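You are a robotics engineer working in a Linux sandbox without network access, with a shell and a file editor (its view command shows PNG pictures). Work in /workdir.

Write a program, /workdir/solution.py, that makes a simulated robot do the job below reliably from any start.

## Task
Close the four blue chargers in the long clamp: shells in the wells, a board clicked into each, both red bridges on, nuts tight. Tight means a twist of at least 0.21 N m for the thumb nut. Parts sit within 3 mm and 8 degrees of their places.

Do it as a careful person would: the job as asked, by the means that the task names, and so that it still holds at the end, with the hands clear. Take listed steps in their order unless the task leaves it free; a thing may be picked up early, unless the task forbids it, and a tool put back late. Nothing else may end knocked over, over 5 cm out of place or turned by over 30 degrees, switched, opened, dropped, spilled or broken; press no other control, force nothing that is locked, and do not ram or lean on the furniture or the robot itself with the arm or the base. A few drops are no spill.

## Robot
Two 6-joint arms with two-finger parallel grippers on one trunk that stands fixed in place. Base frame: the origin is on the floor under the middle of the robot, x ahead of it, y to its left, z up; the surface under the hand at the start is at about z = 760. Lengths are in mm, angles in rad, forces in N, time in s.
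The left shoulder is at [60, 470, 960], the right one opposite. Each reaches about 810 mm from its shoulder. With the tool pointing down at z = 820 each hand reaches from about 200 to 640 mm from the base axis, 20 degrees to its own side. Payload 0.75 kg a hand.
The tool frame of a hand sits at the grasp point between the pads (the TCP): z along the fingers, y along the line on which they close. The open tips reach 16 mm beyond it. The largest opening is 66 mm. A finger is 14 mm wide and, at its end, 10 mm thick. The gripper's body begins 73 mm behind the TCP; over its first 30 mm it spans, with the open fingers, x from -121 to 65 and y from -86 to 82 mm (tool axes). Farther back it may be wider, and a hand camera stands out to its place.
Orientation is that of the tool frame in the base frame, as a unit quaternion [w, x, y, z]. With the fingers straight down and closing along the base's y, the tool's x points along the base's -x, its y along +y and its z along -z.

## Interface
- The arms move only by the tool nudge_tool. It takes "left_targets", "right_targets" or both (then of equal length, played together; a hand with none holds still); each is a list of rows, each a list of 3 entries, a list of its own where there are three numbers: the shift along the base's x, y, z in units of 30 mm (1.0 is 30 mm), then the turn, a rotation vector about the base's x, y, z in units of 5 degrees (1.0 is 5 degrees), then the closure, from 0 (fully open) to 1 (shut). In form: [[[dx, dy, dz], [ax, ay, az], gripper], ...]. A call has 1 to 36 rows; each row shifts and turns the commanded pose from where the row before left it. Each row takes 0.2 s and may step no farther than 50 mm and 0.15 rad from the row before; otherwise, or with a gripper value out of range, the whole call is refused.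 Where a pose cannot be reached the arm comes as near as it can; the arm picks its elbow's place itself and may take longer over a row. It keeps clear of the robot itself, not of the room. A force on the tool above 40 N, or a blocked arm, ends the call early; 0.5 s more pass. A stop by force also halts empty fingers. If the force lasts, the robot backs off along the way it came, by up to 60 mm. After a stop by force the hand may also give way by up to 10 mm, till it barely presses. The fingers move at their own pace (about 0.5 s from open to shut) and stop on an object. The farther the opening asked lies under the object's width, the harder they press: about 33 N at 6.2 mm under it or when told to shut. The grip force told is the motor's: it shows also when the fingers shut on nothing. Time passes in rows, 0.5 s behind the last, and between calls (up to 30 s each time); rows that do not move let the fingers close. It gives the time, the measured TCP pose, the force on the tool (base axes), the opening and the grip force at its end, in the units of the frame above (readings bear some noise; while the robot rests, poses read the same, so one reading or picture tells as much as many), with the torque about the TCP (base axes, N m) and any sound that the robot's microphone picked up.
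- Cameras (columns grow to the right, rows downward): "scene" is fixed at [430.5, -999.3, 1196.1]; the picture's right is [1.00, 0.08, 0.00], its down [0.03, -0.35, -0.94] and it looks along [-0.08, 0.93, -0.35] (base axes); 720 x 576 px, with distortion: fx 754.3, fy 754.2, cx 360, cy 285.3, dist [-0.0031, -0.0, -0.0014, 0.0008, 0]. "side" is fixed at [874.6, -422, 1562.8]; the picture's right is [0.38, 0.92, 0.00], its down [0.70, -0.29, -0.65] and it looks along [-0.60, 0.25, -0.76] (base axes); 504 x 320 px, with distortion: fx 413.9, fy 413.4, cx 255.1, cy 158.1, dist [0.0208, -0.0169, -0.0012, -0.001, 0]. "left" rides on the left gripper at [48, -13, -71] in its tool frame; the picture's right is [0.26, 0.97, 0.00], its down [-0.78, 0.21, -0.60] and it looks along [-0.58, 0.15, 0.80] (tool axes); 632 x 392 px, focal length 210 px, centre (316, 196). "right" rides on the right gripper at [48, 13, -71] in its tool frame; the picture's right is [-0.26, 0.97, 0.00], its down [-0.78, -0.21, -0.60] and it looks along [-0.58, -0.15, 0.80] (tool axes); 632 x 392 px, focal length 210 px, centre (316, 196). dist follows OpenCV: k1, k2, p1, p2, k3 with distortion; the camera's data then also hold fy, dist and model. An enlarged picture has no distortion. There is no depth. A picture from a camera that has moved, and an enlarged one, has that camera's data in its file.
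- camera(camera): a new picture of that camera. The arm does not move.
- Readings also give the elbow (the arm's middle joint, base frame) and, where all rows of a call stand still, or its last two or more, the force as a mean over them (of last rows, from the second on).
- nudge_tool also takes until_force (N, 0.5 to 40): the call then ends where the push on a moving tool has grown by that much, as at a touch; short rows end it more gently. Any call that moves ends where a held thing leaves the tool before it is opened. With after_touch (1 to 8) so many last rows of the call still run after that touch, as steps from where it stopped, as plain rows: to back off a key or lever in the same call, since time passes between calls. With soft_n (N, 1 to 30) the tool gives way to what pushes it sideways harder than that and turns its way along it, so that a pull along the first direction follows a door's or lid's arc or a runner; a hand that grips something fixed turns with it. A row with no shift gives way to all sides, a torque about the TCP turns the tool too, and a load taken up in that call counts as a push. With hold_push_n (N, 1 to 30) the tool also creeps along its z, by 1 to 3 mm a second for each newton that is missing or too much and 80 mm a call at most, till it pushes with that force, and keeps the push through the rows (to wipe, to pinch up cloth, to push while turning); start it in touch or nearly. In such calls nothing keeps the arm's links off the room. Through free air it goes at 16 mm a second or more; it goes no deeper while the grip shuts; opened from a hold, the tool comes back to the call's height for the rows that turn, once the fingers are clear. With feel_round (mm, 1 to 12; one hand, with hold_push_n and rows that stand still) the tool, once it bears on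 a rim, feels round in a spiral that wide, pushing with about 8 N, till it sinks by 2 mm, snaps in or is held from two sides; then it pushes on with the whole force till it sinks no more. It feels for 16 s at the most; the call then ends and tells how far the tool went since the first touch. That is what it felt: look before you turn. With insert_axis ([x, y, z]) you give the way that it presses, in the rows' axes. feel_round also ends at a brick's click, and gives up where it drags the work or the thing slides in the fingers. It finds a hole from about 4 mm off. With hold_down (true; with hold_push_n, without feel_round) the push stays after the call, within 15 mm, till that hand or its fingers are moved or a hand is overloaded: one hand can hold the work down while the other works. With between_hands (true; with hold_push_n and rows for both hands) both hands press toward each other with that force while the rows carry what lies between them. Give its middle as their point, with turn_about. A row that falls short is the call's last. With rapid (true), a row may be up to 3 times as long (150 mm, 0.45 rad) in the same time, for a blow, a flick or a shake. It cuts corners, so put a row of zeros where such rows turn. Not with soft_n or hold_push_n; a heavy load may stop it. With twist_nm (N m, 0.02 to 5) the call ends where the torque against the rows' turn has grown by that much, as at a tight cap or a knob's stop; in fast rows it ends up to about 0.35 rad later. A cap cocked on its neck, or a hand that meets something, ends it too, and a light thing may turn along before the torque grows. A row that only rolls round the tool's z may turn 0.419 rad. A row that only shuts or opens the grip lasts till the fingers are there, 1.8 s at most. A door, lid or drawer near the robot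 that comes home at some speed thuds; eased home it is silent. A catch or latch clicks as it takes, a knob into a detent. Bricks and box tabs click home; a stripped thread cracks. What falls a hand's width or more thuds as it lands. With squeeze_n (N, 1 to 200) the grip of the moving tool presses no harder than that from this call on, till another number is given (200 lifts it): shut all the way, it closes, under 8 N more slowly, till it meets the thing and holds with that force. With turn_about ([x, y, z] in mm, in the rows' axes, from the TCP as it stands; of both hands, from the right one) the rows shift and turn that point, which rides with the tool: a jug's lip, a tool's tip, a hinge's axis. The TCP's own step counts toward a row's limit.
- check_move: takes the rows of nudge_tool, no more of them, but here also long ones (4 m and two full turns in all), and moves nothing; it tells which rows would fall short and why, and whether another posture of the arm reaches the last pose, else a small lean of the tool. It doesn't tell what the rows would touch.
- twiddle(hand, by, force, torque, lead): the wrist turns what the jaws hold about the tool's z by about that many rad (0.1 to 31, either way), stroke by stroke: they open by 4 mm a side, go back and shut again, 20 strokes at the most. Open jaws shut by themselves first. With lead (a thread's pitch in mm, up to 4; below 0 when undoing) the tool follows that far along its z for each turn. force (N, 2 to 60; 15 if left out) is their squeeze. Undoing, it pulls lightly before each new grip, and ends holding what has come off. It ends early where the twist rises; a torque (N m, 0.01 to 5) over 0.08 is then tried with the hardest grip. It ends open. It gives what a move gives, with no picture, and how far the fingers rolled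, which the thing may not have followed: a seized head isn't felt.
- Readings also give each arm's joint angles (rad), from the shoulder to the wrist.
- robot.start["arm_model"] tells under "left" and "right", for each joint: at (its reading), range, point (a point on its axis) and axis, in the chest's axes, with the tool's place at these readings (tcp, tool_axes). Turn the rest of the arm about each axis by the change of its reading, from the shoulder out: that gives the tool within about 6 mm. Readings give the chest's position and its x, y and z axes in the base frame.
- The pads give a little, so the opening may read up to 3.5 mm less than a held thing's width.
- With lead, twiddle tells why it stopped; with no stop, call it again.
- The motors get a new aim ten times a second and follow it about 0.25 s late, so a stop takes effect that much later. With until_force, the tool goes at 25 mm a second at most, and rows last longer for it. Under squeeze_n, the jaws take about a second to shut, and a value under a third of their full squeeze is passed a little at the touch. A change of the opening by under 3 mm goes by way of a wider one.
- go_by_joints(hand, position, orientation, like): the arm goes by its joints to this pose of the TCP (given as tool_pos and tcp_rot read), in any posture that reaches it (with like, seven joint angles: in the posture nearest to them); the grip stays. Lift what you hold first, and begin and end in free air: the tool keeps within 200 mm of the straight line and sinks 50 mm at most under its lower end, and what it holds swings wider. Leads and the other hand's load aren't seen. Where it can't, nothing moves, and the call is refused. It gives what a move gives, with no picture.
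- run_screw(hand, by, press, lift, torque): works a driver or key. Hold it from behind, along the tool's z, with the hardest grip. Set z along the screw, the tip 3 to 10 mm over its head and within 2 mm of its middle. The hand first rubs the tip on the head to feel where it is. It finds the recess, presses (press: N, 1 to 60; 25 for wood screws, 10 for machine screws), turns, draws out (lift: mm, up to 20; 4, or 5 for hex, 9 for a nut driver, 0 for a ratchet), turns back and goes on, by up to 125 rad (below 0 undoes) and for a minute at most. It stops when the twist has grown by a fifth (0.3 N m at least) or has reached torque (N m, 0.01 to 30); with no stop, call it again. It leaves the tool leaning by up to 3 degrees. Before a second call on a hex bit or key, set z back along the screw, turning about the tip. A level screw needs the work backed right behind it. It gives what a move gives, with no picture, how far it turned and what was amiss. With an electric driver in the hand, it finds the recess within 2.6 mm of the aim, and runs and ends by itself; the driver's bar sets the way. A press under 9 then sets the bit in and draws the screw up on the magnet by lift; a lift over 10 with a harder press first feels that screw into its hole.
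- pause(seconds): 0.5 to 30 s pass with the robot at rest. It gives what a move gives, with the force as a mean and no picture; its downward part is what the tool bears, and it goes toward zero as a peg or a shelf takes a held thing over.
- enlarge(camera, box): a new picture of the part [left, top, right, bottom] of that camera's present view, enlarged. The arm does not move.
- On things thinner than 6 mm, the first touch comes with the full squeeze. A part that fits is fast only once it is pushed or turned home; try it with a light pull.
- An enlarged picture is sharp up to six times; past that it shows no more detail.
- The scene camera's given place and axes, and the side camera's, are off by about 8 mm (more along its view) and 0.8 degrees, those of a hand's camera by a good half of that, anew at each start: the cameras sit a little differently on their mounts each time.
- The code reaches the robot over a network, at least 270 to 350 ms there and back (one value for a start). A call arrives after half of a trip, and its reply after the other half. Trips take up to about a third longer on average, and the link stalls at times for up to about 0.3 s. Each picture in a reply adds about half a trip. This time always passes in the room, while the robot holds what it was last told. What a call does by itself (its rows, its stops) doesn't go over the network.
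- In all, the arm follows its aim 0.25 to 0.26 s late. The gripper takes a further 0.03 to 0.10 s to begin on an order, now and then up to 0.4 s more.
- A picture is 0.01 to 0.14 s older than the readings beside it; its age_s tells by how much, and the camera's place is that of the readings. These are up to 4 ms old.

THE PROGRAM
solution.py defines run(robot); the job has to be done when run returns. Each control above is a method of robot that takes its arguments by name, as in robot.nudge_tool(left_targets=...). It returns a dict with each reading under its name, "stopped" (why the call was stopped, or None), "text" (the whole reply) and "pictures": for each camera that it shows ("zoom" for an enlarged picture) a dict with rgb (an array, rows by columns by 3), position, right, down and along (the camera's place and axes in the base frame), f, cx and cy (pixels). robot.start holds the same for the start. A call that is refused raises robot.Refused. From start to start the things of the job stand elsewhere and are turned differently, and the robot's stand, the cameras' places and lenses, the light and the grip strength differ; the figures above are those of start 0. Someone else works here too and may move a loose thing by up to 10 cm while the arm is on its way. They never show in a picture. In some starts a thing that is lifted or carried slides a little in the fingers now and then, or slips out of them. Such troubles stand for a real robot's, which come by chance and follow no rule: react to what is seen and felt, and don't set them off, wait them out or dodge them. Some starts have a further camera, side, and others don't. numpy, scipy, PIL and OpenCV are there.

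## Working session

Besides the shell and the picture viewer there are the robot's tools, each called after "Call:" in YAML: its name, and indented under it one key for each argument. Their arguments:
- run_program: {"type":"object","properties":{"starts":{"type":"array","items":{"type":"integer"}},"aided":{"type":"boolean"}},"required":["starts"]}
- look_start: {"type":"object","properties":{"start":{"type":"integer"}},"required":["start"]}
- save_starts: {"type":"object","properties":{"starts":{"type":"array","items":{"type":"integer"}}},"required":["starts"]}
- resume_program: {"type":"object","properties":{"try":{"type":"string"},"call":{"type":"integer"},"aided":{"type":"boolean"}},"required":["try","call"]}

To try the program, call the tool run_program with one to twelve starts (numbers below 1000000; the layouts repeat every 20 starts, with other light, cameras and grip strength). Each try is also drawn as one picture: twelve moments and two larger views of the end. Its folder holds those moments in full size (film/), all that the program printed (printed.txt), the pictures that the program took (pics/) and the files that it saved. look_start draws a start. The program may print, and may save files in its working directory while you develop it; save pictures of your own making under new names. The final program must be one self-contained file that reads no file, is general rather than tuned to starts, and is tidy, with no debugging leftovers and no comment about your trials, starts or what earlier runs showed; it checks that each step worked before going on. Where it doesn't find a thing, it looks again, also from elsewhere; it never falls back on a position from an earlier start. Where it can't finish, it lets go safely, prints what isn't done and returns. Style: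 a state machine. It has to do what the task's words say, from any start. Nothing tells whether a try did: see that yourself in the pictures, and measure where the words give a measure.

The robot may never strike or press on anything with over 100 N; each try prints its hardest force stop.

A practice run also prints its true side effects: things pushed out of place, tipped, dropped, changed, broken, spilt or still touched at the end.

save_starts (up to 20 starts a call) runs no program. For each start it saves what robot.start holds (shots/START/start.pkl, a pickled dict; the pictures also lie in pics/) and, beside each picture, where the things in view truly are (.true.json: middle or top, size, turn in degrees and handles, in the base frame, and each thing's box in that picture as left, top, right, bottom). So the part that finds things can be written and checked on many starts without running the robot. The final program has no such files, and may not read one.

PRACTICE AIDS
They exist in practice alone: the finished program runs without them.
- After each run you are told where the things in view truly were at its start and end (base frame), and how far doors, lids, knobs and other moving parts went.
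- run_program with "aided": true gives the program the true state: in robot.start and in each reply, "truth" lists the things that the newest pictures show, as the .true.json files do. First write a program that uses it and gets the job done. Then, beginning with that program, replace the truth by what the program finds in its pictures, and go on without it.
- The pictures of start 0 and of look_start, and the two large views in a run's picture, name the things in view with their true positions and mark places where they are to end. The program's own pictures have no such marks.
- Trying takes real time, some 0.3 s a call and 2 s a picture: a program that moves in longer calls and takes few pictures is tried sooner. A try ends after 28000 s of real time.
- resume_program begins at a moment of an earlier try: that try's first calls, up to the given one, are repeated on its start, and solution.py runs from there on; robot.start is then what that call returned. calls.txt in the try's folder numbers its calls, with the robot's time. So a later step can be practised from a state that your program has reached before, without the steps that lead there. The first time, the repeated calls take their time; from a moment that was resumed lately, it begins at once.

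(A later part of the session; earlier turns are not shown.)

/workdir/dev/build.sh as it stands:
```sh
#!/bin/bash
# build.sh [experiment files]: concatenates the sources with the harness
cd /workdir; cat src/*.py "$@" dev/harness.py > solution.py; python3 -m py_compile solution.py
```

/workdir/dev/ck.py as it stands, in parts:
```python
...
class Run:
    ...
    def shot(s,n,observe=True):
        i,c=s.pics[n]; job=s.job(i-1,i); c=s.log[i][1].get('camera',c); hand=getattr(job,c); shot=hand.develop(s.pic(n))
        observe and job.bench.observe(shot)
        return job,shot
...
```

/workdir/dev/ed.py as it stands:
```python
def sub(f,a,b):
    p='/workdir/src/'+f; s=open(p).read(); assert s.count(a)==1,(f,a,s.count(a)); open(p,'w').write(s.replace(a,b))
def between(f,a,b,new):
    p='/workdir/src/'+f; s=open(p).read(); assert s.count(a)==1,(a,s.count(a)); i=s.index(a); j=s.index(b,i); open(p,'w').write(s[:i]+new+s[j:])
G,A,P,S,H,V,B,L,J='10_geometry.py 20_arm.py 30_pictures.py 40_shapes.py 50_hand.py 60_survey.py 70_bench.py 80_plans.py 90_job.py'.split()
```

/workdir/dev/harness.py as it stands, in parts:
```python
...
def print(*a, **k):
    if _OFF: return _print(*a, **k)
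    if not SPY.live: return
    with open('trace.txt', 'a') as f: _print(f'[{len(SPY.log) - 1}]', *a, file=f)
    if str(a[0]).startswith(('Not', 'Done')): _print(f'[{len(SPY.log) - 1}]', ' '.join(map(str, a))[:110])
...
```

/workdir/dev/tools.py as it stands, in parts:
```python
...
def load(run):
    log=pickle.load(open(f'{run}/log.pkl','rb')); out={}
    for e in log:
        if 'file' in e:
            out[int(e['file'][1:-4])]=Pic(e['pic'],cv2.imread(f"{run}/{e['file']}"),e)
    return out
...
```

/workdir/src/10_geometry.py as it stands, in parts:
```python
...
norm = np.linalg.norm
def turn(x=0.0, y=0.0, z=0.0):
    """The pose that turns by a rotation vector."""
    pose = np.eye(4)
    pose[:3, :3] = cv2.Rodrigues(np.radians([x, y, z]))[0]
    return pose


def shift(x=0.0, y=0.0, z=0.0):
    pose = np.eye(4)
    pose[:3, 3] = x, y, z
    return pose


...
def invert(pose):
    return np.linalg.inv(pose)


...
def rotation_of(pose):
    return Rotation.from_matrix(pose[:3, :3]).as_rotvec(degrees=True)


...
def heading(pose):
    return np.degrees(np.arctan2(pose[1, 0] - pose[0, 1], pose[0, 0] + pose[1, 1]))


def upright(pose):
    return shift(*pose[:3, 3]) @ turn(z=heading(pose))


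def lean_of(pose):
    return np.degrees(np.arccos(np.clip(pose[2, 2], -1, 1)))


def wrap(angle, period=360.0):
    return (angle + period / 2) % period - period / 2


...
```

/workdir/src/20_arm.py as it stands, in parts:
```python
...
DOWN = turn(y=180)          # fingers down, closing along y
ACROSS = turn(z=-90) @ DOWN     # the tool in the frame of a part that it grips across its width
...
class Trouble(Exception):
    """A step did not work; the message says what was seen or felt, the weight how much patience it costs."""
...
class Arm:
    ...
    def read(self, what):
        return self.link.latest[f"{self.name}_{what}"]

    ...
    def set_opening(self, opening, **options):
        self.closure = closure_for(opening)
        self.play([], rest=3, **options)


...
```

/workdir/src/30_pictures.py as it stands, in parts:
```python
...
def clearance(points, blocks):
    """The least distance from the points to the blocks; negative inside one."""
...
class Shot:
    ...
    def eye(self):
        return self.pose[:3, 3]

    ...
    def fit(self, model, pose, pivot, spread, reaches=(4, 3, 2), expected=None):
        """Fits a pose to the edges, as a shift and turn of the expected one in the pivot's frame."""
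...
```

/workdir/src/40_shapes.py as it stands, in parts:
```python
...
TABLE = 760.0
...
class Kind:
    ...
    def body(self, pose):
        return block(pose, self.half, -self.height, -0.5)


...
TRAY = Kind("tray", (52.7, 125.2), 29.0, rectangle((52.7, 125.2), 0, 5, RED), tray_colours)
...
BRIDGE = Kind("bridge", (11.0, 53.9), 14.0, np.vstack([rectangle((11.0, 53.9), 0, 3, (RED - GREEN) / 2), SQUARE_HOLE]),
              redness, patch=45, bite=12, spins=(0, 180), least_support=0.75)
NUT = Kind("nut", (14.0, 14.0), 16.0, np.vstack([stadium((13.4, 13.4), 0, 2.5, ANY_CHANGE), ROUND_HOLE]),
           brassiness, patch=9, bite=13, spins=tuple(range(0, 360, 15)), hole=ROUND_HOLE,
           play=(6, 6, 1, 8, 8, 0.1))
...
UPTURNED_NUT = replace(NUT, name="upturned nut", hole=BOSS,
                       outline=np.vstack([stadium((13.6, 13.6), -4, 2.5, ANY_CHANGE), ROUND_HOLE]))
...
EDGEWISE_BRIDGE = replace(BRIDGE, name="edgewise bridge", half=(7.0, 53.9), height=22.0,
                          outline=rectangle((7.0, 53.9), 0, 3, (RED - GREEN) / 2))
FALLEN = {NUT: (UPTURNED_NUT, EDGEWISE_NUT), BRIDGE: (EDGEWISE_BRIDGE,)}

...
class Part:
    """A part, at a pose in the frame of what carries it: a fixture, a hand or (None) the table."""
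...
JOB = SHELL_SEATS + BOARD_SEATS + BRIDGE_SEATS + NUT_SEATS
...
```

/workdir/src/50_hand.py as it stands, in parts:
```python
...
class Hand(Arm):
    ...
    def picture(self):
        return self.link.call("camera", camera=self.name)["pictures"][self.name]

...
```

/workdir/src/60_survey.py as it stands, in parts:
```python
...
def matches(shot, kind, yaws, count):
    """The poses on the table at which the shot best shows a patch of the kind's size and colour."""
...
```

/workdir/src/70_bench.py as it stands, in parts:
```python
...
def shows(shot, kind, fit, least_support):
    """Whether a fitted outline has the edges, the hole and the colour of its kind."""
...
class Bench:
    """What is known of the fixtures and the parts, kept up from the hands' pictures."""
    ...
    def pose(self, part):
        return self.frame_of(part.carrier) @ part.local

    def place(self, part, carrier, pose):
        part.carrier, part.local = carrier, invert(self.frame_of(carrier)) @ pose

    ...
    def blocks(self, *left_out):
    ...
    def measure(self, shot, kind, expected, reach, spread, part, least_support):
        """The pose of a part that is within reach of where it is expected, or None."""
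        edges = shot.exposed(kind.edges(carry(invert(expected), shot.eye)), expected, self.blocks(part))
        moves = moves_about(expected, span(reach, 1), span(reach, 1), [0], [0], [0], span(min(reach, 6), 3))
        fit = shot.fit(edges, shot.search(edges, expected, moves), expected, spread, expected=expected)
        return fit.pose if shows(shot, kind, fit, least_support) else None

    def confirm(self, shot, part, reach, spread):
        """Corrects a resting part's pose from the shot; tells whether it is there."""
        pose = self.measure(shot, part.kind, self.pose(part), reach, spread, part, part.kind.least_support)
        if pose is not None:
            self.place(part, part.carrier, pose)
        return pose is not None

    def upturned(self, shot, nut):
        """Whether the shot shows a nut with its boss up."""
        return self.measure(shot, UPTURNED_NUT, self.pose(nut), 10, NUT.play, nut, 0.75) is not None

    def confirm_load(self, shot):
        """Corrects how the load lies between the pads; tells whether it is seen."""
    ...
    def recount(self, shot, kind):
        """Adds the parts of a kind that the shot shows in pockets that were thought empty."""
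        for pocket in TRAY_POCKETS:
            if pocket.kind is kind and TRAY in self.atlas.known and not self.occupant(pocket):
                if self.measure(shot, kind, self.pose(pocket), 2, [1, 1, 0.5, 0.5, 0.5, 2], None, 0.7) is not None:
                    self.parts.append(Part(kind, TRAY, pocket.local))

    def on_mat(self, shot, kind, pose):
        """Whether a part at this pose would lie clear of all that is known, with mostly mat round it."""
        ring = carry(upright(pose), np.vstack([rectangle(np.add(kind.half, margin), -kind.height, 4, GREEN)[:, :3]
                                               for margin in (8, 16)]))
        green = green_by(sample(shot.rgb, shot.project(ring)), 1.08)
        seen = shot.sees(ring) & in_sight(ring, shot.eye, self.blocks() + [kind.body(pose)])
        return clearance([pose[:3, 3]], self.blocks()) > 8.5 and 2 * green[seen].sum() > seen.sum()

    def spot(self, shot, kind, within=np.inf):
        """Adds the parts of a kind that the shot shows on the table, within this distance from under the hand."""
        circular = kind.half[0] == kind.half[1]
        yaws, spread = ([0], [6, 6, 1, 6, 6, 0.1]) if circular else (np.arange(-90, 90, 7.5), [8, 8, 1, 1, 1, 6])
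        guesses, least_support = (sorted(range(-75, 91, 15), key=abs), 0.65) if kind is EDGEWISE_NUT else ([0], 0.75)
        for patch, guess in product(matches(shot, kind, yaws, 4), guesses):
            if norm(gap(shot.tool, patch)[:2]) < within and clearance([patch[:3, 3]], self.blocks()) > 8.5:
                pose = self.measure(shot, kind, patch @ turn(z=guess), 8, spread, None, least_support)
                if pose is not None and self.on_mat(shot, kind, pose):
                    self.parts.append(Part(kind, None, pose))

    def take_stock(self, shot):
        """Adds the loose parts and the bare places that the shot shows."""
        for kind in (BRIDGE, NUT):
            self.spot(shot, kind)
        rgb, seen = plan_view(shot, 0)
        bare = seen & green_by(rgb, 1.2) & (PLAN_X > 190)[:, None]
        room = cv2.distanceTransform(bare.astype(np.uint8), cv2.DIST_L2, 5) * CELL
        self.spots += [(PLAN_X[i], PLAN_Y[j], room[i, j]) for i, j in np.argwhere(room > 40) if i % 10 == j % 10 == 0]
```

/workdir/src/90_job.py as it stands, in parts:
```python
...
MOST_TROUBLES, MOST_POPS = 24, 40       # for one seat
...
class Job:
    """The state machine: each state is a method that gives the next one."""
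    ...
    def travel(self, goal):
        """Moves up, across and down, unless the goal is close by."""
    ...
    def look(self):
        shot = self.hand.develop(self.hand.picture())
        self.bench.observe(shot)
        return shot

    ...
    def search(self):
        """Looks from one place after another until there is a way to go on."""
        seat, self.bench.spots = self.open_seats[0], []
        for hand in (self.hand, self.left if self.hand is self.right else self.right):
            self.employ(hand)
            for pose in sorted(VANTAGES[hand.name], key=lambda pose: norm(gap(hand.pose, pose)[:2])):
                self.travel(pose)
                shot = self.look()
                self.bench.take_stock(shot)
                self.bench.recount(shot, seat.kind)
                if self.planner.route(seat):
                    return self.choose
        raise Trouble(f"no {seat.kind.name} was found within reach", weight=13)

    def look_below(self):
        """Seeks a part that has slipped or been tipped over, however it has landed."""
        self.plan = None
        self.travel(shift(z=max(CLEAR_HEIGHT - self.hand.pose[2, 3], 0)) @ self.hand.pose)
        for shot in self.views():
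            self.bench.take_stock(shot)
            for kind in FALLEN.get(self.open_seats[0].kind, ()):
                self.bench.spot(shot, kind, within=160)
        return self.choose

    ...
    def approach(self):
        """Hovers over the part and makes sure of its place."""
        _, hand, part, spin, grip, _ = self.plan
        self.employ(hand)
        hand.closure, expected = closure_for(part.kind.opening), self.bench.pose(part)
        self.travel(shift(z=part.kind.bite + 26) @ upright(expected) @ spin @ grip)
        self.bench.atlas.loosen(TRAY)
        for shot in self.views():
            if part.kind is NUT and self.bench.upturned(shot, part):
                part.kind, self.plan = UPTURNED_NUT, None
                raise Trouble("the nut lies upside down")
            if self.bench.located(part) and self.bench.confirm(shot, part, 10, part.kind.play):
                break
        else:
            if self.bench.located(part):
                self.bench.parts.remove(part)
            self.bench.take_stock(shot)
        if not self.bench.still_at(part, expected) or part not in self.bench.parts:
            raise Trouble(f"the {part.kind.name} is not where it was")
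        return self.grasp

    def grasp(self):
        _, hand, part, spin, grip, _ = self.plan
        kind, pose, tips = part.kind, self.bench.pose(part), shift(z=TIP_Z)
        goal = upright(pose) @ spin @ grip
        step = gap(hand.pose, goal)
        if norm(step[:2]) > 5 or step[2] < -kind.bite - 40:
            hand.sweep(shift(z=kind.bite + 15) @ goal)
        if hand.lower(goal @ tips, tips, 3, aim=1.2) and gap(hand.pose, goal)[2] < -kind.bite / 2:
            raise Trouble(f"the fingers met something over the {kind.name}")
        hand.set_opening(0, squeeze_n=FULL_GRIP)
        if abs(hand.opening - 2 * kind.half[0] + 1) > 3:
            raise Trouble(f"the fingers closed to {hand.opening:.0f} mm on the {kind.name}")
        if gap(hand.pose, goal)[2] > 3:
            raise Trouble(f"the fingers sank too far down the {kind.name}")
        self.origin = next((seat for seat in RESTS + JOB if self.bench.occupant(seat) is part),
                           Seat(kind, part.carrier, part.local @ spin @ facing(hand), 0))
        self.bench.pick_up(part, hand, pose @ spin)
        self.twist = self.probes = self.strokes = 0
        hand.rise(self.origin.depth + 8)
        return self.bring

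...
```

View /workdir/runs/041_start1111/film.png

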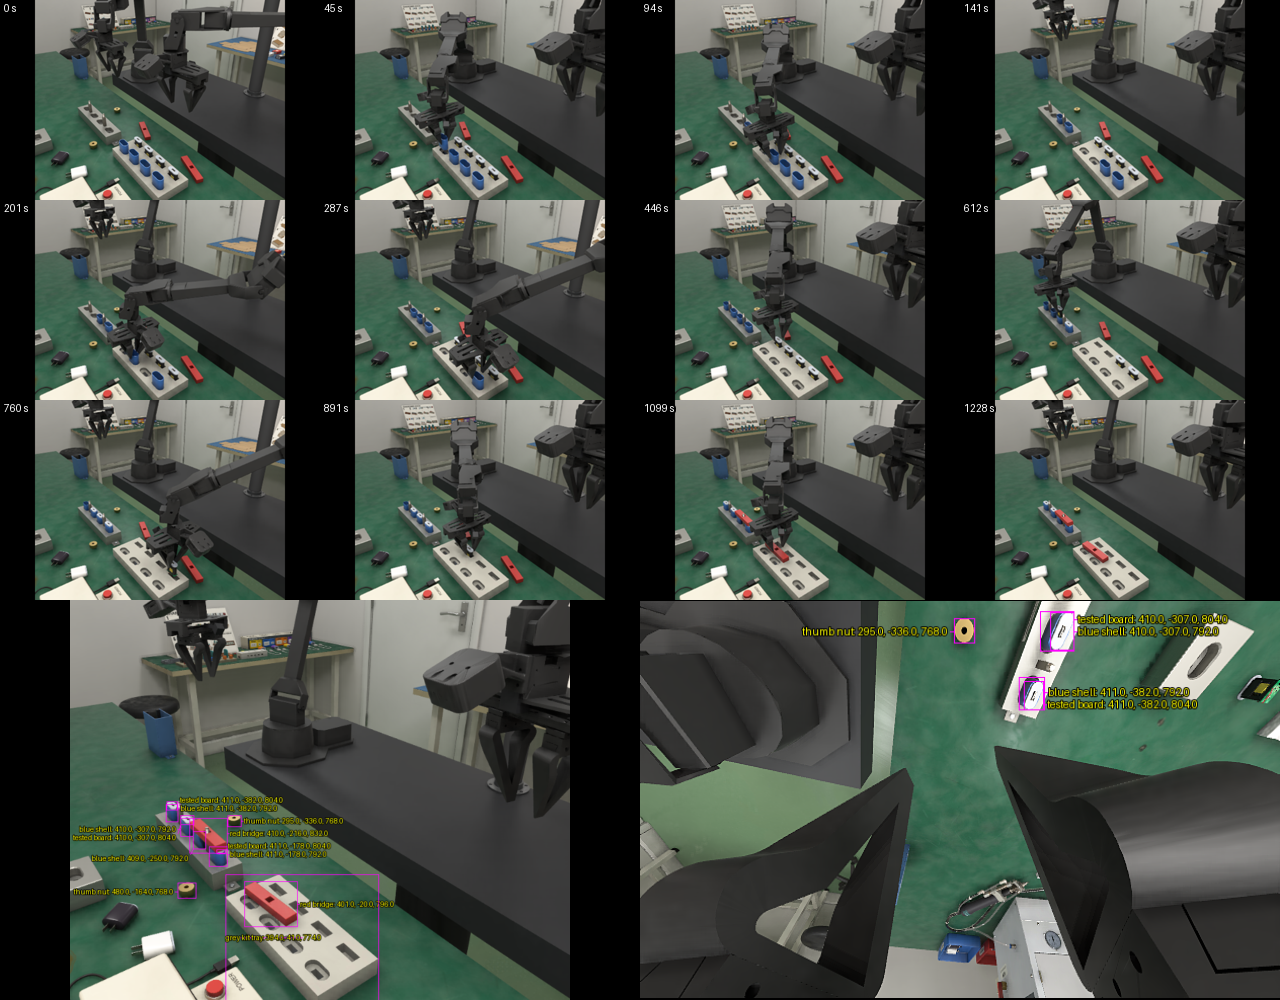

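```bash
cd /workdir; cat > dev/s25.py <<'EOF'
import glob,pickle,re,numpy as np,os
for f in sorted(glob.glob('runs/*/trace.txt')):
    L=open(f).read().split('\n'); d=os.path.dirname(f)
    for i,l in enumerate(L):
        if 'left the tool' in l:
            call=int(re.match(r'\[(\d+)',l)[1])
            try: log=pickle.load(open(d+'/log.pkl','rb'))
            except Exception: continue
            side='right' if 'right hand' in l else 'left'
            p=log[call][2][side+'_tool_pos']; q=[r for _,_,r in log[:call] if side+'_tool_pos' in r][-1][side+'_tool_pos']
            before=[x for x in L[:i] if '==' in x][-1:]; after=[x for x in L[i:] if '==' in x][:1]
            f_=lambda x:re.sub(r'\[\d+\] == \d+ |cost \d+ |along -?\d+ ','',x[0]) if x else ''
            print(d[5:],re.search(r'row \d+',l)[0],'of',len(log[call][1].get(side+'_targets',[])),np.round(q),np.round(p),'|',f_(before),'|',f_(after)[:48])
EOF
python3 dev/s25.py; ls runs | grep 039; for s in 1001 1003 1012 1016; do grep "== 8 \|== 9 " runs/039_start$s/trace.txt; done
```

```text
022_start105 row 3 of 18 [ 409. -162.  852.] [ 411. -162.  877.] | nut right tilt 0 from (310 -101 776) to clamp (0 65 59) | nut right tilt 0 from (310 -101 776) to clamp (0
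022_start111 row 9 of 26 [285. 119. 787.] [289. 113. 898.] | bridge left tilt 4 from (281 121 775) to tray (0 -60 14) | bridge left tilt 4 from (282 124 775) to tray (0
022_start115 row 3 of 3 [ 410. -345.  864.] [ 414. -344.  901.] | nut right tilt 0 from (411 -347 855) to clamp (0 -65 59) | 
022_start116 row 10 of 36 [286. -55. 787.] [288. -51. 907.] | bridge right tilt 0 from (278 -57 774) to clamp (0 65 43) | bridge right tilt 0 from (317 -162 774) to clamp
022_start116 row 3 of 3 [ 411. -267.  870.] [ 413. -265.  904.] | nut right tilt 0 from (414 -266 861) to clamp (0 65 59) | nut right tilt 0 from (455 -274 776) to clamp (0
022_start117 row 3 of 3 [ 411. -296.  868.] [ 415. -293.  898.] | nut right tilt 0 from (416 -295 858) to clamp (0 -65 59) | 
026_start156 row 10 of 36 [287. -57. 787.] [288. -56. 907.] | bridge right tilt 0 from (276 -52 775) to clamp (0 65 43) | bridge right tilt 0 from (316 -158 775) to clamp
034_start184 row 9 of 36 [ 565. -124.  789.] [ 558. -128.  903.] | nut right tilt 8 from (562 -117 776) to None (290 -200 776) | nut right tilt 8 from (584 -163 776) to None (31
034_start187 row 10 of 31 [354.  53. 783.] [352.  44. 909.] | bridge right tilt 4 from (357 44 775) to clamp (0 -65 43) | bridge right tilt 4 from (362 41 774) to clamp (
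034_start187 row 9 of 36 [ 389. -234.  787.] [ 395. -233.  901.] | nut right tilt 0 from (388 -244 776) to clamp (0 65 59) | nut right tilt 16 from (539 -53 776) to None (31
038_start220 row 14 of 22 [ 288. -216.  794.] [ 304. -266.  907.] | edgewise nut right tilt 0 from (284 -221 774) to None (310 -300 774) | nut right tilt 0 from (297 -248 776) to clamp (0
040_start100 row 11 of 28 [ 314. -459.  784.] [ 314. -457.  906.] | upturned nut right tilt 0 from (309 -454 776) to None (310 -300 776) | nut right tilt 0 from (358 -457 776) to clamp (0
040_start110 row 2 of 16 [ 288. -327.  797.] [ 289. -328.  799.] | upturned nut right tilt 0 from (321 -295 776) to None (290 -320 776) | nut right tilt 0 from (286 -306 776) to clamp (0
040_start110 row 1 of 36 [ 306. -303.  900.] [ 307. -303.  901.] | nut right tilt 0 from (286 -306 776) to clamp (0 -65 59) | upturned nut right tilt 0 from (250 -278 776) to
040_start110 row 1 of 16 [ 289. -327.  794.] [ 290. -327.  795.] | upturned nut right tilt 0 from (284 -277 776) to None (290 -320 776) | nut right tilt 0 from (287 -316 775) to clamp (0
039_start1001
039_start1002
039_start1003
039_start1004
039_start1006
039_start1007
039_start1008
039_start1009
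039_start1012
039_start1014
039_start1016
039_start1018
[578] == 8 bridge right cost 0 tilt 0 along 0 from (327 -285 774) to clamp (0 65 43)
[615] == 9 bridge left cost 28 tilt 0 along 0 from (248 215 775) to tray (0 -95 14)
[644] == 9 bridge right cost 13 tilt 0 along 0 from (335 19 804) to clamp (0 -65 43)
[398] == 8 bridge left cost 28 tilt 0 along 0 from (355 131 774) to tray (0 60 14)
[430] == 8 bridge right cost 15 tilt 0 along 0 from (374 -16 803) to clamp (0 65 43)
[467] == 9 bridge right cost 34 tilt 0 along 15 from (354 -374 775) to clamp (0 -65 43)
[538] == 8 bridge right cost 0 tilt 0 along 0 from (334 -10 775) to clamp (0 65 43)
[572] == 9 bridge right cost 1 tilt 0 along 0 from (343 -195 775) to clamp (0 -65 43)
[581] == 9 bridge right cost 1 tilt 0 along 0 from (321 -137 775) to clamp (0 -65 43)
[534] == 8 bridge right cost 0 tilt 0 along 0 from (276 -54 775) to clamp (0 65 43)
[596] == 9 bridge right cost 1 tilt 0 along 0 from (314 -159 775) to clamp (0 -65 43)
```

```bash
cd /workdir; cp -r src old/src_041; cd dev; cat > /tmp/e.py <<'EOF'
from ed import *
sub(G,'''def wrap(angle''','''def at_rest(pose):
    """A measured pose, set upright unless it clearly leans."""
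    return pose if lean_of(pose) > 10 else upright(pose)


def wrap(angle''')
sub(B,'''"""The pose of a part that is within reach of where it is expected, or None."""''','''"""The fit of a part that is within reach of where it is expected, or None."""''')
sub(B,"        return fit.pose if shows(shot, kind, fit, least_support) else None","        return fit if shows(shot, kind, fit, least_support) else None")
sub(B,'''        pose = self.measure(shot, part.kind, self.pose(part), reach, spread, part, part.kind.least_support)
        if pose is not None:
            self.place(part, part.carrier, pose)
        return pose is not None
''','''        if fit := self.measure(shot, part.kind, self.pose(part), reach, spread, part, part.kind.least_support):
            self.place(part, part.carrier, fit.pose)
        return bool(fit)
''')
sub(B,"        return self.measure(shot, UPTURNED_NUT, self.pose(nut), 10, NUT.play, nut, 0.75) is not None","        return bool(self.measure(shot, UPTURNED_NUT, self.pose(nut), 10, NUT.play, nut, 0.75))")
sub(B,"None, 0.7) is not None:","None, 0.7):")
sub(B,'''                pose = self.measure(shot, kind, patch @ turn(z=guess), 8, spread, None, least_support)
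                if pose is not None and self.on_mat(shot, kind, pose):
                    self.parts.append(Part(kind, None, pose))
''','''                fit = self.measure(shot, kind, patch @ turn(z=guess), 8, spread, None, least_support)
                if fit and self.on_mat(shot, kind, fit.pose):
                    self.parts.append(Part(kind, None, fit.pose))

    def spot_perched(self, shot):
        """Adds a bridge that has landed on the tray, or that leans from something down to the mat."""
        for patch in matches(shot, replace(BRIDGE, height=TRAY.height + 8), np.arange(-90, 90, 7.5), 3):
            sight, found = patch[:3, 3] - shot.eye, []
            for kind, (level, slope) in product((BRIDGE, EDGEWISE_BRIDGE), PERCHES):
                expected = shift(*sight * (TABLE + level + kind.height - patch[2, 3]) / sight[2]) @ patch @ turn(x=slope)
                if fit := self.measure(shot, kind, expected, 8, [8, 8, 4, 5, 10, 6], None, 0.75):
                    found.append((fit.support * fit.count / len(kind.outline), Part(kind, None, fit.pose)))
            if found:
                _, part = max(found, key=lambda pair: pair[0])
                if clearance([part.local[:3, 3]], self.blocks()) > 8.5:
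                    self.parts.append(part)
''')
sub(S,'''FALLEN = {NUT''','''PERCHES = [(TRAY.height, 0)] + [(BRIDGE.half[1] * np.sin(np.radians(abs(slope))), slope)     # heights and slopes
                                for slope in range(-27, 28, 9)]
FALLEN = {NUT''')
sub(J,'''            for kind in FALLEN.get(self.open_seats[0].kind, ()):
                self.bench.spot(shot, kind, within=160)
''','''            if self.open_seats[0].kind is BRIDGE:
                self.bench.spot_perched(shot)
            if self.open_seats[0].kind is NUT:
                for kind in FALLEN[NUT]:
                    self.bench.spot(shot, kind, within=160)
''')
sub(J,'''                self.bench.recount(shot, seat.kind)
''','''                self.bench.recount(shot, seat.kind)
                if seat.kind is BRIDGE:
                    self.bench.spot_perched(shot)
''')
sub(J,"@ upright(expected) @ spin @ grip)","@ at_rest(expected) @ spin @ grip)")
sub(J,"goal = upright(pose) @ spin @ grip","goal = at_rest(pose) @ spin @ grip")
EOF
PYTHONPATH=. python3 /tmp/e.py; cd ..; cat > dev/x11.py <<'EOF'
# practice drops of a bridge over the tray and its edges
_drops=[]; _rng=np.random.default_rng(); MOST_TROUBLES=30; _bring=Job.bring; _ch=Job.choose
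def _tilts(job,name,at):
    T=[t for t in job.link.latest.get('truth',[]) if name in t['name']]
    return min(((round(norm(np.subtract(t['centre'][:2],at))),t['tilt'],t['centre'],t['yaw']) for t in T),default=None)
def choose(job):
    if getattr(job,'only',None) is not None:
        for p in job.bench.parts:
            if p.carrier is None and p.kind is BRIDGE and any(norm(p.local[:2,3]-o)<25 for o in job.only) and p not in job.bench.fitted: job.bench.fitted.append(p)
    return _ch(job)
def bring(job,*a):
    h=job.hand; kind=job.plan.part.kind
    if job.plan.seat not in JOB: return _bring(job)
    if getattr(job,'only',None) is None: job.only=[p.local[:2,3] for p in job.bench.parts if p.carrier is None and p.kind is kind]
    if _drops:
        job.travel(shift(z=25)@h.pose); _drops[-1]+='ok' if job.bench.confirm_load(job.look()) else 'unseen'
        _drops[-1]+=f'{lean_of(h.load.local@DOWN@invert(DOWN@job.plan.grip)@DOWN):.0f}'[:0]
    if len(_drops)>=NDROPS: Job.bring=_bring; return job.bring
    tray=job.bench.atlas.pose(TRAY)
    at=tray@shift(_rng.uniform(-55,25),_rng.uniform(-130,-60),0)@turn(z=_rng.uniform(-50,50))@turn(x=_rng.uniform(-12,12),y=_rng.uniform(-15,15))
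    goal=shift(z=_rng.uniform(890,905)-at[2,3])@at@ACROSS
    job.travel(goal); h.set_opening(35); h.load=None
    job.hand.picture(); t=_tilts(job,kind.name,goal[:2,3]); print('DROP',kind.name,t)
    _drops.append(f'{t and (t[1],round(t[2][2]))}'.replace(' ','')); job.troubles=0
    raise Trouble('dropped for practice')
bring.__name__='bring'; Job.bring=bring; Job.choose=choose
_sp=Bench.spot_perched
def spot_perched(b,shot):
    n=len(b.parts); _sp(b,shot)
    for p in b.parts[n:]: print('   perched',p.kind.name,_v(p.local[:3,3]),'yaw',round(heading(p.local)),'tilt',_v(rotation_of(invert(upright(p.local))@p.local)))
Bench.spot_perched=spot_perched
_verify=Job.verify
def verify(job):
    r=_verify(job)
    if job.plan.seat in JOB: _drops.append('seated'); raise _End
    return r
verify.__name__='verify'; Job.verify=verify
_main=main
def main(robot):
    try: _main(robot)
    finally: _print(*_drops)
EOF
python3 - <<'EOF'
import pickle
for s in (1001,1003,1004,1008):
    P=pickle.load(open(f'/workdir/runs/039_start{s}/points.pkl','rb'))
    print(s,[k for k in sorted(P) if k[1]=='choose'][8:])
EOF
grep -h "== 8 \|== 9 " runs/039_start1004/trace.txt runs/039_start1008/trace.txt
```

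```text
1001 [(365, 'choose'), (400, 'choose'), (457, 'choose'), (519, 'choose'), (578, 'choose'), (615, 'choose'), (644, 'choose'), (683, 'choose'), (1382, 'choose'), (1491, 'choose')]
1003 [(398, 'choose'), (430, 'choose'), (467, 'choose'), (506, 'choose'), (621, 'choose'), (627, 'choose'), (740, 'choose')]
1004 [(348, 'choose'), (390, 'choose'), (444, 'choose'), (481, 'choose'), (496, 'choose'), (552, 'choose'), (593, 'choose'), (628, 'choose'), (637, 'choose'), (759, 'choose'), (787, 'choose'), (902, 'choose')]
1008 [(335, 'choose'), (389, 'choose'), (448, 'choose'), (487, 'choose'), (525, 'choose'), (691, 'choose'), (820, 'choose')]
[552] == 8 bridge right cost 0 tilt 0 along 0 from (364 -175 774) to clamp (0 65 43)
[593] == 9 bridge right cost 10 tilt 4 along -1 from (321 69 775) to clamp (0 -65 43)
[389] == 8 bridge right cost 0 tilt 0 along 0 from (505 -127 774) to clamp (0 65 43)
[448] == 9 bridge left cost 28 tilt 0 along 0 from (372 199 774) to tray (0 0 14)
[487] == 9 bridge right cost 18 tilt 0 along 0 from (326 -10 802) to clamp (0 -65 43)
```

```bash
cd /workdir; printf "STOP=()\nNDROPS=10\nRESUME=('039_start1008',389,'choose')\n" > dev/opt.py; dev/build.sh dev/opt.py dev/trace.py dev/x11.py
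```

```text
(no output)
```

Call:
resume_program:
  try: "039_start1008"
  call: 389
  aided: true

```text
start 1008: the program ran to its end; ended at 1934 s after 440 calls; force stops 0; side effects: bridge on the floor; picture: runs/042_start1008/film.png
truly, at the start (base frame, mm): blue shell middle [364.0, 72.0, 793.0], turned -102.0 degrees; blue shell middle [352.0, 13.0, 793.0], turned -102.0 degrees; blue shell middle [340.0, -46.0, 793.0], turned -102.0 degrees; blue shell middle [328.0, -105.0, 793.0], turned -102.0 degrees; red bridge middle [365.0, 189.0, 767.0], turned -24.0 degrees; red bridge middle [501.0, -126.0, 767.0], turned 83.0 degrees; tested board middle [312.0, 82.0, 791.0], turned -101.0 degrees; tested board middle [300.0, 24.0, 791.0], turned -102.0 degrees; tested board middle [287.0, -35.0, 791.0], turned -102.0 degrees; tested board middle [275.0, -94.0, 791.0], turned -102.0 degrees; thumb nut middle [293.0, -226.0, 768.0], turned 105.0 degrees; thumb nut middle [322.0, -390.0, 768.0], turned 15.0 degrees; grey kit tray middle [320.0, -11.0, 774.0], turned -102.0 degrees; fitted charger board middle [591.0, -166.0, 770.0], turned -50.0 degrees; charger middle [600.0, -158.0, 770.0], turned -50.0 degrees; fitted charger board middle [567.0, -64.0, 770.0], turned -105.0 degrees
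truly, at the end (base frame, mm): blue shell middle [410.0, -379.0, 792.0], turned -90.0 degrees; blue shell middle [411.0, -309.0, 792.0], turned -91.0 degrees; blue shell middle [398.0, -249.0, 810.0], turned -91.0 degrees; blue shell middle [411.0, -180.0, 792.0], turned -90.0 degrees; red bridge middle [365.0, 189.0, 767.0], turned -24.0 degrees; red bridge middle [399.0, 75.0, 7.0], turned -137.0 degrees; tested board middle [410.0, -379.0, 804.0], turned -90.0 degrees; tested board middle [411.0, -309.0, 804.0], turned -90.0 degrees; tested board middle [419.0, -254.0, 813.0], turned -90.0 degrees; tested board middle [411.0, -180.0, 804.0], turned -91.0 degrees; thumb nut middle [293.0, -226.0, 768.0], turned 105.0 degrees; thumb nut middle [322.0, -390.0, 768.0], turned 15.0 degrees; screw tub middle [490.0, 500.0, 888.0], turned -90.0 degrees; test button middle [544.0, 122.0, 787.0], slid to -0.0 (shut 0.0, open 3.0); grey kit tray middle [321.0, -7.0, 774.0], turned -103.0 degrees; sponge middle [630.0, 500.0, 866.0]
truly, parts that move: tester power button slides from 0 (shut) to 3 (open) mm: -0 at the start, -0 to -0 on the way, -0 at the end; test button slides from 0 (shut) to 3 (open) mm: -0 at the start, -0 to -0 on the way, -0 at the end
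[829] Not done: 2 x bridge.
[829] Not done: 2 x nut.
(179,8)
real time 1092 calls 829 pics 208
```

```bash
cd /workdir; head -40 runs/042_start1008/trace.txt | cut -c1-230; grep -c . runs/042_start1008/trace.txt; grep "Trouble\|perched" runs/042_start1008/trace.txt | cut -c1-150 | head -50
```

```text
[389] == 8 bridge right cost 0 tilt 0 along 0 from (505 -127 774) to clamp (0 65 43)
[391]    confirm p39 bridge True s1.00/100 moved (-0.4 -1.6 -0.0 0.2 0.3 1.6) at (504.8 -128.1 774.1) 
[398]    lower n7 met=False [-0.7 0.9 z24.4 F2] [-0.8 0.4 z15.5 F2] [-0.2 -0.1 z10.9 F2] [0.7 -0.2 z8.7 F2] [0.7 -0.6 z6.5 F3] [0.7 -0.2 z3.2 F2] [-0.6 -0.9 z-1.1 F2]
[404]    heard thud, thud
[405] DROP bridge (224, 179, [398.0, 76.0, 8.0], -141.0)
[405] Trouble: dropped for practice.
[412]  > search
[417]    perched edgewise bridge (363.6 156.9 802.7) yaw 58 tilt (-11.4 -31.8 0.0)
[417] == 8 edgewise bridge right cost 19 tilt 12 along -2 from (364 157 803) to None (310 -480 782)
[419]    confirm p46 edgewise bridge False s0.39/75 moved (0.0 0.0 -0.0 -0.0 -0.0 -0.0) at (363.6 156.9 802.7) 
[421]    confirm p47 edgewise bridge False s0.16/73 moved (0.0 0.0 -0.0 -0.0 -0.0 -0.0) at (363.6 156.9 802.7) 
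[423]    confirm p48 edgewise bridge False s0.37/74 moved (0.0 0.0 -0.0 -0.0 -0.0 -0.0) at (363.6 156.9 802.7) 
[423] Trouble: the edgewise bridge is not where it was.
[424]  > search
[430]    perched bridge (367.6 165.3 793.0) yaw 62 tilt (-4.7 -0.5 0.0)
[430]    perched edgewise bridge (387.5 132.6 814.3) yaw 64 tilt (-2.3 -29.1 -0.0)
[430] == 8 bridge left cost 59 tilt 0 along 30 from (368 165 793) to tray (0 0 14)
[433]    confirm p52 bridge False s0.12/69 moved (0.0 -0.0 0.0 -0.0 -0.0 -0.0) at (367.6 165.3 793.0) 
[435]    confirm p53 bridge False s0.22/69 moved (0.0 -0.0 0.0 -0.0 -0.0 -0.0) at (367.6 165.3 793.0) 
[437]    confirm p54 bridge False s0.14/69 moved (0.0 -0.0 0.0 -0.0 -0.0 -0.0) at (367.6 165.3 793.0) 
[437] Trouble: the bridge is not where it was.
[438] == 8 edgewise bridge right cost 6 tilt 0 along 0 from (388 133 814) to None (310 -320 782)
[441]    confirm p55 edgewise bridge False s0.03/78 moved (0.0 -0.0 0.0 -0.0 0.0 0.0) at (387.5 132.6 814.3) 
[443]    confirm p56 edgewise bridge False s0.05/75 moved (0.0 -0.0 0.0 -0.0 0.0 0.0) at (387.5 132.6 814.3) 
[445]    confirm p57 edgewise bridge False s0.06/71 moved (0.0 -0.0 0.0 -0.0 0.0 0.0) at (387.5 132.6 814.3) 
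[445] Trouble: the edgewise bridge is not where it was.
[446]  > search
[452]    perched bridge (367.1 165.1 793.3) yaw 62 tilt (-4.8 -0.5 -0.0)
[452]    perched edgewise bridge (385.1 133.6 814.2) yaw 64 tilt (-2.4 -29.6 0.0)
[452] == 8 bridge left cost 82 tilt 16 along -32 from (367 165 793) to tray (0 -95 14)
[456]    confirm p61 bridge False s0.15/57 moved (-0.0 0.0 0.0 0.0 0.0 0.0) at (367.1 165.1 793.3) 
[458]    confirm p62 bridge False s0.17/61 moved (-0.0 0.0 0.0 0.0 0.0 0.0) at (367.1 165.1 793.3) 
[460]    confirm p63 bridge False s0.15/63 moved (-0.0 0.0 0.0 0.0 0.0 0.0) at (367.1 165.1 793.3) 
[460] Trouble: the bridge is not where it was.
[461] == 8 edgewise bridge right cost 5 tilt 0 along 0 from (385 134 814) to None (310 -320 782)
[464]    confirm p64 edgewise bridge False s0.05/78 moved (-0.0 0.0 0.0 -0.0 0.0 0.0) at (385.1 133.6 814.2) 
[466]    confirm p65 edgewise bridge False s0.04/78 moved (-0.0 0.0 0.0 -0.0 0.0 0.0) at (385.1 133.6 814.2) 
[468]    confirm p66 edgewise bridge False s0.05/71 moved (-0.0 0.0 0.0 -0.0 0.0 0.0) at (385.1 133.6 814.2) 
[468] Trouble: the edgewise bridge is not where it was.
[469]  > search
215
[405] Trouble: dropped for practice.
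[417]    perched edgewise bridge (363.6 156.9 802.7) yaw 58 tilt (-11.4 -31.8 0.0)
[423] Trouble: the edgewise bridge is not where it was.
[430]    perched bridge (367.6 165.3 793.0) yaw 62 tilt (-4.7 -0.5 0.0)
[430]    perched edgewise bridge (387.5 132.6 814.3) yaw 64 tilt (-2.3 -29.1 -0.0)
[437] Trouble: the bridge is not where it was.
[445] Trouble: the edgewise bridge is not where it was.
[452]    perched bridge (367.1 165.1 793.3) yaw 62 tilt (-4.8 -0.5 -0.0)
[452]    perched edgewise bridge (385.1 133.6 814.2) yaw 64 tilt (-2.4 -29.6 0.0)
[460] Trouble: the bridge is not where it was.
[468] Trouble: the edgewise bridge is not where it was.
[475]    perched edgewise bridge (386.0 146.7 801.8) yaw 74 tilt (10.9 -30.0 -0.0)
[482]    perched bridge (361.2 195.5 802.1) yaw 65 tilt (6.0 2.1 0.0)
[486]    perched edgewise bridge (381.5 189.6 810.7) yaw 66 tilt (-0.4 -0.0 -0.0)
[492] Trouble: the edgewise bridge is not where it was.
[500] Trouble: the edgewise bridge is not where it was.
[513]    perched bridge (368.5 166.0 792.7) yaw 62 tilt (-4.7 -0.5 -0.0)
[513]    perched edgewise bridge (387.7 133.0 814.2) yaw 67 tilt (1.1 -30.2 -0.0)
[521] Trouble: the edgewise bridge is not where it was.
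[528] Trouble: the bridge is not where it was.
[534]    perched edgewise bridge (380.7 190.5 810.8) yaw 66 tilt (-0.3 0.0 -0.0)
[541] Trouble: the edgewise bridge is not where it was.
[545]    perched edgewise bridge (381.1 189.9 810.8) yaw 66 tilt (-0.3 0.1 0.0)
[552] Trouble: the edgewise bridge is not where it was.
[565]    perched edgewise bridge (364.4 156.6 802.9) yaw 57 tilt (-11.6 -32.0 0.0)
[573] Trouble: the edgewise bridge is not where it was.
[579]    perched edgewise bridge (380.4 190.5 810.8) yaw 66 tilt (-0.3 0.1 -0.0)
[586] Trouble: the edgewise bridge is not where it was.
[599]    perched edgewise bridge (364.5 156.8 803.0) yaw 57 tilt (-11.6 -32.3 0.0)
[607] Trouble: the edgewise bridge is not where it was.
[613]    perched edgewise bridge (380.8 191.3 810.7) yaw 66 tilt (-0.5 0.1 -0.0)
[620] Trouble: the edgewise bridge is not where it was.
[624]    perched edgewise bridge (380.7 190.8 810.8) yaw 66 tilt (-0.3 -0.0 -0.0)
[631] Trouble: the edgewise bridge is not where it was.
[635]    perched edgewise bridge (381.2 190.4 810.8) yaw 66 tilt (-0.3 0.1 -0.0)
[642] Trouble: the edgewise bridge is not where it was.
[646]    perched edgewise bridge (380.8 190.5 810.8) yaw 66 tilt (-0.3 0.0 0.0)
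[655]    perched edgewise bridge (364.8 156.8 803.1) yaw 57 tilt (-11.7 -32.4 -0.0)
[661] Trouble: the edgewise bridge is not where it was.
[668]    perched edgewise bridge (390.4 145.0 802.6) yaw 57 tilt (-12.4 -30.1 0.0)
[684] Trouble: the edgewise bridge is not where it was.
[691] Trouble: the edgewise bridge is not where it was.
[695]    perched edgewise bridge (381.1 189.8 810.8) yaw 66 tilt (-0.3 0.0 -0.0)
[702] Trouble: the edgewise bridge is not where it was.
[715]    perched bridge (369.1 165.8 793.1) yaw 62 tilt (-4.5 -0.4 0.0)
[715]    perched edgewise bridge (387.3 133.4 814.4) yaw 64 tilt (-2.4 -30.2 -0.0)
[723] Trouble: the edgewise bridge is not where it was.
[730] Trouble: the bridge is not where it was.
[743]    perched edgewise bridge (364.7 156.4 803.2) yaw 58 tilt (-11.9 -33.0 0.0)
[749] Trouble: the edgewise bridge is not where it was.
```

View /workdir/runs/042_start1008/film.png

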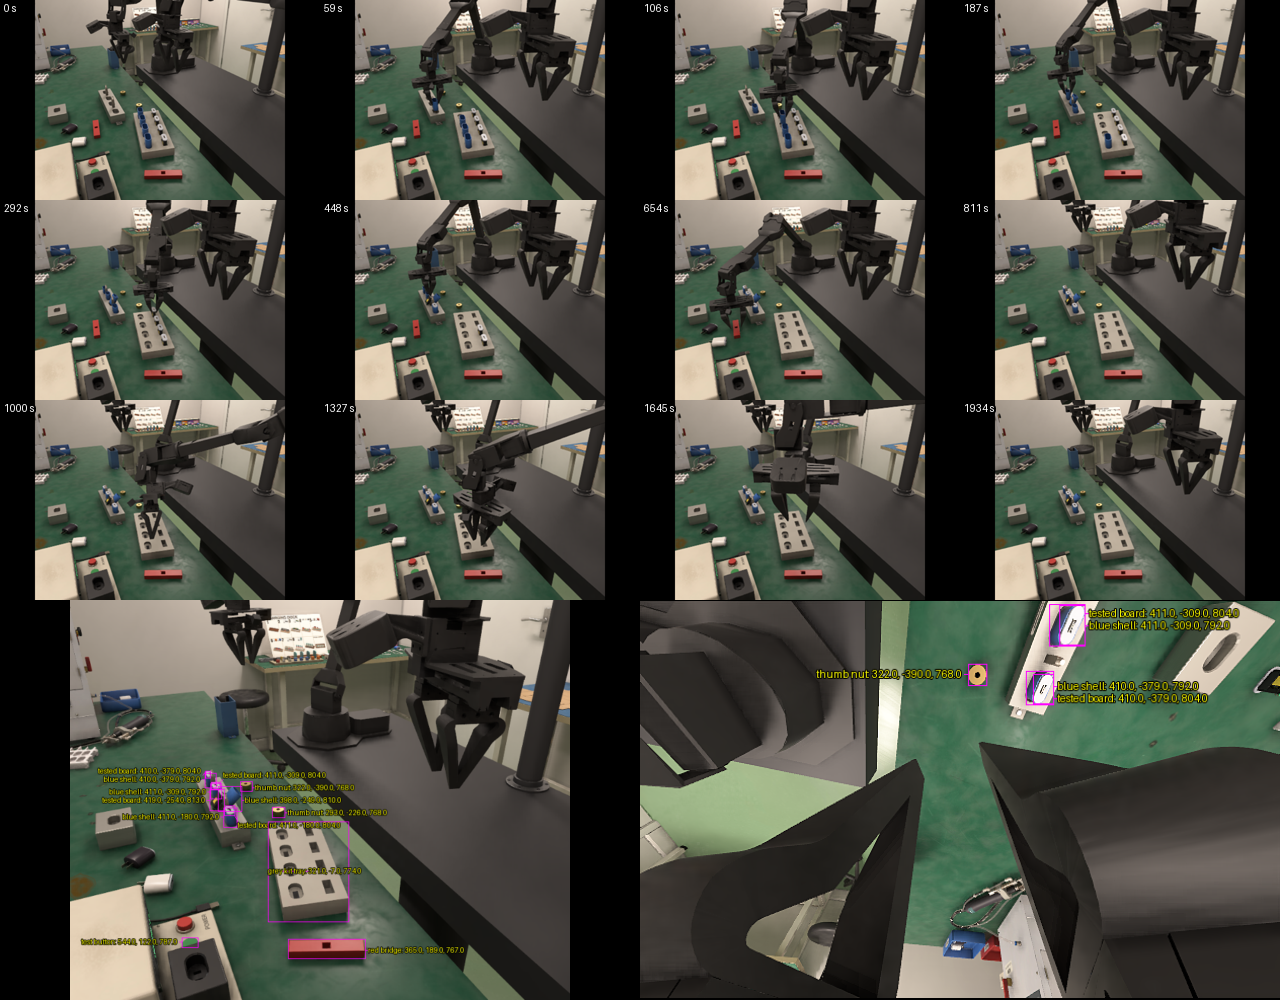

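```bash
cd /workdir/dev; cat > /tmp/e.py <<'EOF'
from ed import *
between(B,"    def spot_perched","    def take_stock",'''    def spot_perched(self, shot):
        """Adds a bridge that stands on its edge, lies on the tray or leans from something down to the mat."""
        for patch in matches(shot, replace(BRIDGE, height=TRAY.height + 8), np.arange(-90, 90, 7.5), 3):
            per_mm = (patch[:3, 3] - shot.eye) / (patch[2, 3] - shot.eye[2])
            sight = patch[:3, 3] + np.outer(np.arange(-30, 50, 4), per_mm)
            known = [part.kind.body(self.pose(part)) for part in self.parts if part.kind.colour is redness]
            found = []
            for kind, (level, slope) in product((BRIDGE, EDGEWISE_BRIDGE), PERCHES if clearance(sight, known) > 15 else ()):
                expected = shift(*per_mm * (TABLE + level + kind.height - patch[2, 3])) @ patch @ turn(x=slope)
                fit = self.measure(shot, kind, expected, 8, [8, 8, 4, 5, 10, 6], None, 0.75)
                if fit and clearance([fit.pose[:3, 3]], self.blocks()) > 8.5:
                    found.append((fit.support * fit.count, Part(kind, None, fit.pose)))
            if found:
                self.parts.append(max(found, key=lambda pair: pair[0])[1])

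    def seek(self, shot, kind):
        """Takes stock; a missing bridge is also sought off the mat."""
        self.take_stock(shot)
        if kind is BRIDGE:
            self.spot_perched(shot)

''')
sub(J,'''            self.bench.take_stock(shot)
            if self.open_seats[0].kind is BRIDGE:
                self.bench.spot_perched(shot)
''','''            self.bench.seek(shot, self.open_seats[0].kind)
''')
sub(J,'''                self.bench.take_stock(shot)
                self.bench.recount(shot, seat.kind)
                if seat.kind is BRIDGE:
                    self.bench.spot_perched(shot)
''','''                self.bench.seek(shot, seat.kind)
                self.bench.recount(shot, seat.kind)
''')
sub(J,'''                self.bench.parts.remove(part)
            self.bench.take_stock(shot)
''','''                self.bench.parts.remove(part)
            self.bench.seek(shot, self.open_seats[0].kind)
''')
EOF
PYTHONPATH=. python3 /tmp/e.py; cd ..; cat > dev/e20.py <<'EOF'
exec(open('/workdir/dev/ck.py').read())
import time
R=Run('042_start1008')
for n in list(range(41,75)):
    job,shot=R.shot(n); b=job.bench; b.parts=[p for p in b.parts if p.carrier is not None or p.kind is NUT or p in b.fitted]
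    k=len(b.parts); t=time.time(); b.spot_perched(shot)
    print(n,round(time.time()-t,1),[(p.kind.name,p.local[:3,3].round()) for p in b.parts[k:]],end='; ')
EOF
python3 dev/e20.py
sed -i 's/_rng.uniform(-55,25),_rng.uniform(-130,-60)/_rng.uniform(0,55),_rng.uniform(-125,20)/; s/^_drops=\[\]; _rng=np.random.default_rng(); MOST_TROUBLES=30/_drops=[]; _rng=np.random.default_rng(); MOST_TROUBLES=12/' dev/x11.py; dev/build.sh dev/opt.py dev/trace.py dev/x11.py
```

```text
41 0.3 []; 42 0.3 []; 43 0.3 []; 44 0.3 []; 45 0.3 []; 46 0.3 []; 47 0.3 []; 48 0.3 []; 49 0.2 []; 50 0.3 []; 51 0.2 []; 52 0.2 []; 53 0.3 []; 54 0.3 []; 55 0.3 []; 56 0.3 []; 57 0.2 []; 58 0.2 []; 59 0.2 []; 60 0.2 []; 61 0.3 []; 62 0.3 []; 63 0.2 []; 64 0.2 []; 65 0.3 []; 66 0.3 []; 67 0.2 []; 68 0.2 []; 69 0.3 []; 70 0.2 []; 71 0.3 []; 72 0.3 []; 73 0.2 []; 74 0.2 []; 
```

Call:
resume_program:
  try: "039_start1008"
  call: 389
  aided: true

```text
start 1008: the program ran to its end; ended at 1241 s after 312 calls; force stops 0; side effects: none; picture: runs/043_start1008/film.png
truly, at the start (base frame, mm): blue shell middle [364.0, 72.0, 793.0], turned -102.0 degrees; blue shell middle [352.0, 13.0, 793.0], turned -102.0 degrees; blue shell middle [340.0, -46.0, 793.0], turned -102.0 degrees; blue shell middle [328.0, -105.0, 793.0], turned -102.0 degrees; red bridge middle [365.0, 189.0, 767.0], turned -24.0 degrees; red bridge middle [501.0, -126.0, 767.0], turned 83.0 degrees; tested board middle [312.0, 82.0, 791.0], turned -101.0 degrees; tested board middle [300.0, 24.0, 791.0], turned -102.0 degrees; tested board middle [287.0, -35.0, 791.0], turned -102.0 degrees; tested board middle [275.0, -94.0, 791.0], turned -102.0 degrees; thumb nut middle [293.0, -226.0, 768.0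], turned 105.0 degrees; thumb nut middle [322.0, -390.0, 768.0], turned 15.0 degrees; grey kit tray middle [320.0, -11.0, 774.0], turned -102.0 degrees; fitted charger board middle [591.0, -166.0, 770.0], turned -50.0 degrees; charger middle [600.0, -158.0, 770.0], turned -50.0 degrees; fitted charger board middle [567.0, -64.0, 770.0], turned -105.0 degrees
truly, at the end (base frame, mm): blue shell middle [410.0, -379.0, 792.0], turned -90.0 degrees; blue shell middle [411.0, -309.0, 792.0], turned -91.0 degrees; blue shell middle [397.0, -249.0, 810.0], turned -91.0 degrees; blue shell middle [411.0, -180.0, 792.0], turned -90.0 degrees; red bridge middle [365.0, 189.0, 767.0], turned -24.0 degrees; red bridge middle [410.0, -215.0, 830.0], turned -86.0 degrees; tested board middle [410.0, -379.0, 804.0], turned -90.0 degrees; tested board middle [411.0, -309.0, 804.0], turned -90.0 degrees; tested board middle [491.0, -276.0, 767.0], turned -132.0 degrees; tested board middle [411.0, -180.0, 804.0], turned -91.0 degrees; thumb nut middle [292.0, -227.0, 768.0], turned 108.0 degrees; thumb nut middle [322.0, -390.0, 768.0], turned 15.0 degrees; fitted charger board middle [591.0, -166.0, 770.0], turned -50.0 degrees; charger middle [600.0, -158.0, 770.0], turned -50.0 degrees; fitted charger board middle [567.0, -64.0, 770.0], turned -105.0 degrees; charger middle [578.0, -67.0, 770.0], turned -105.0 degrees
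truly, parts that move: tester power button slides from 0 (shut) to 3 (open) mm: -0 at the start, -0 to -0 on the way, -0 at the end
(0,796)ok (0,796)ok (0,767)ok (159,786)ok (178,796)ok (180,796)ok (179,796)ok (0,796)ok (0,796)ok (0,796)ok seated
real time 478 calls 701 pics 102
```

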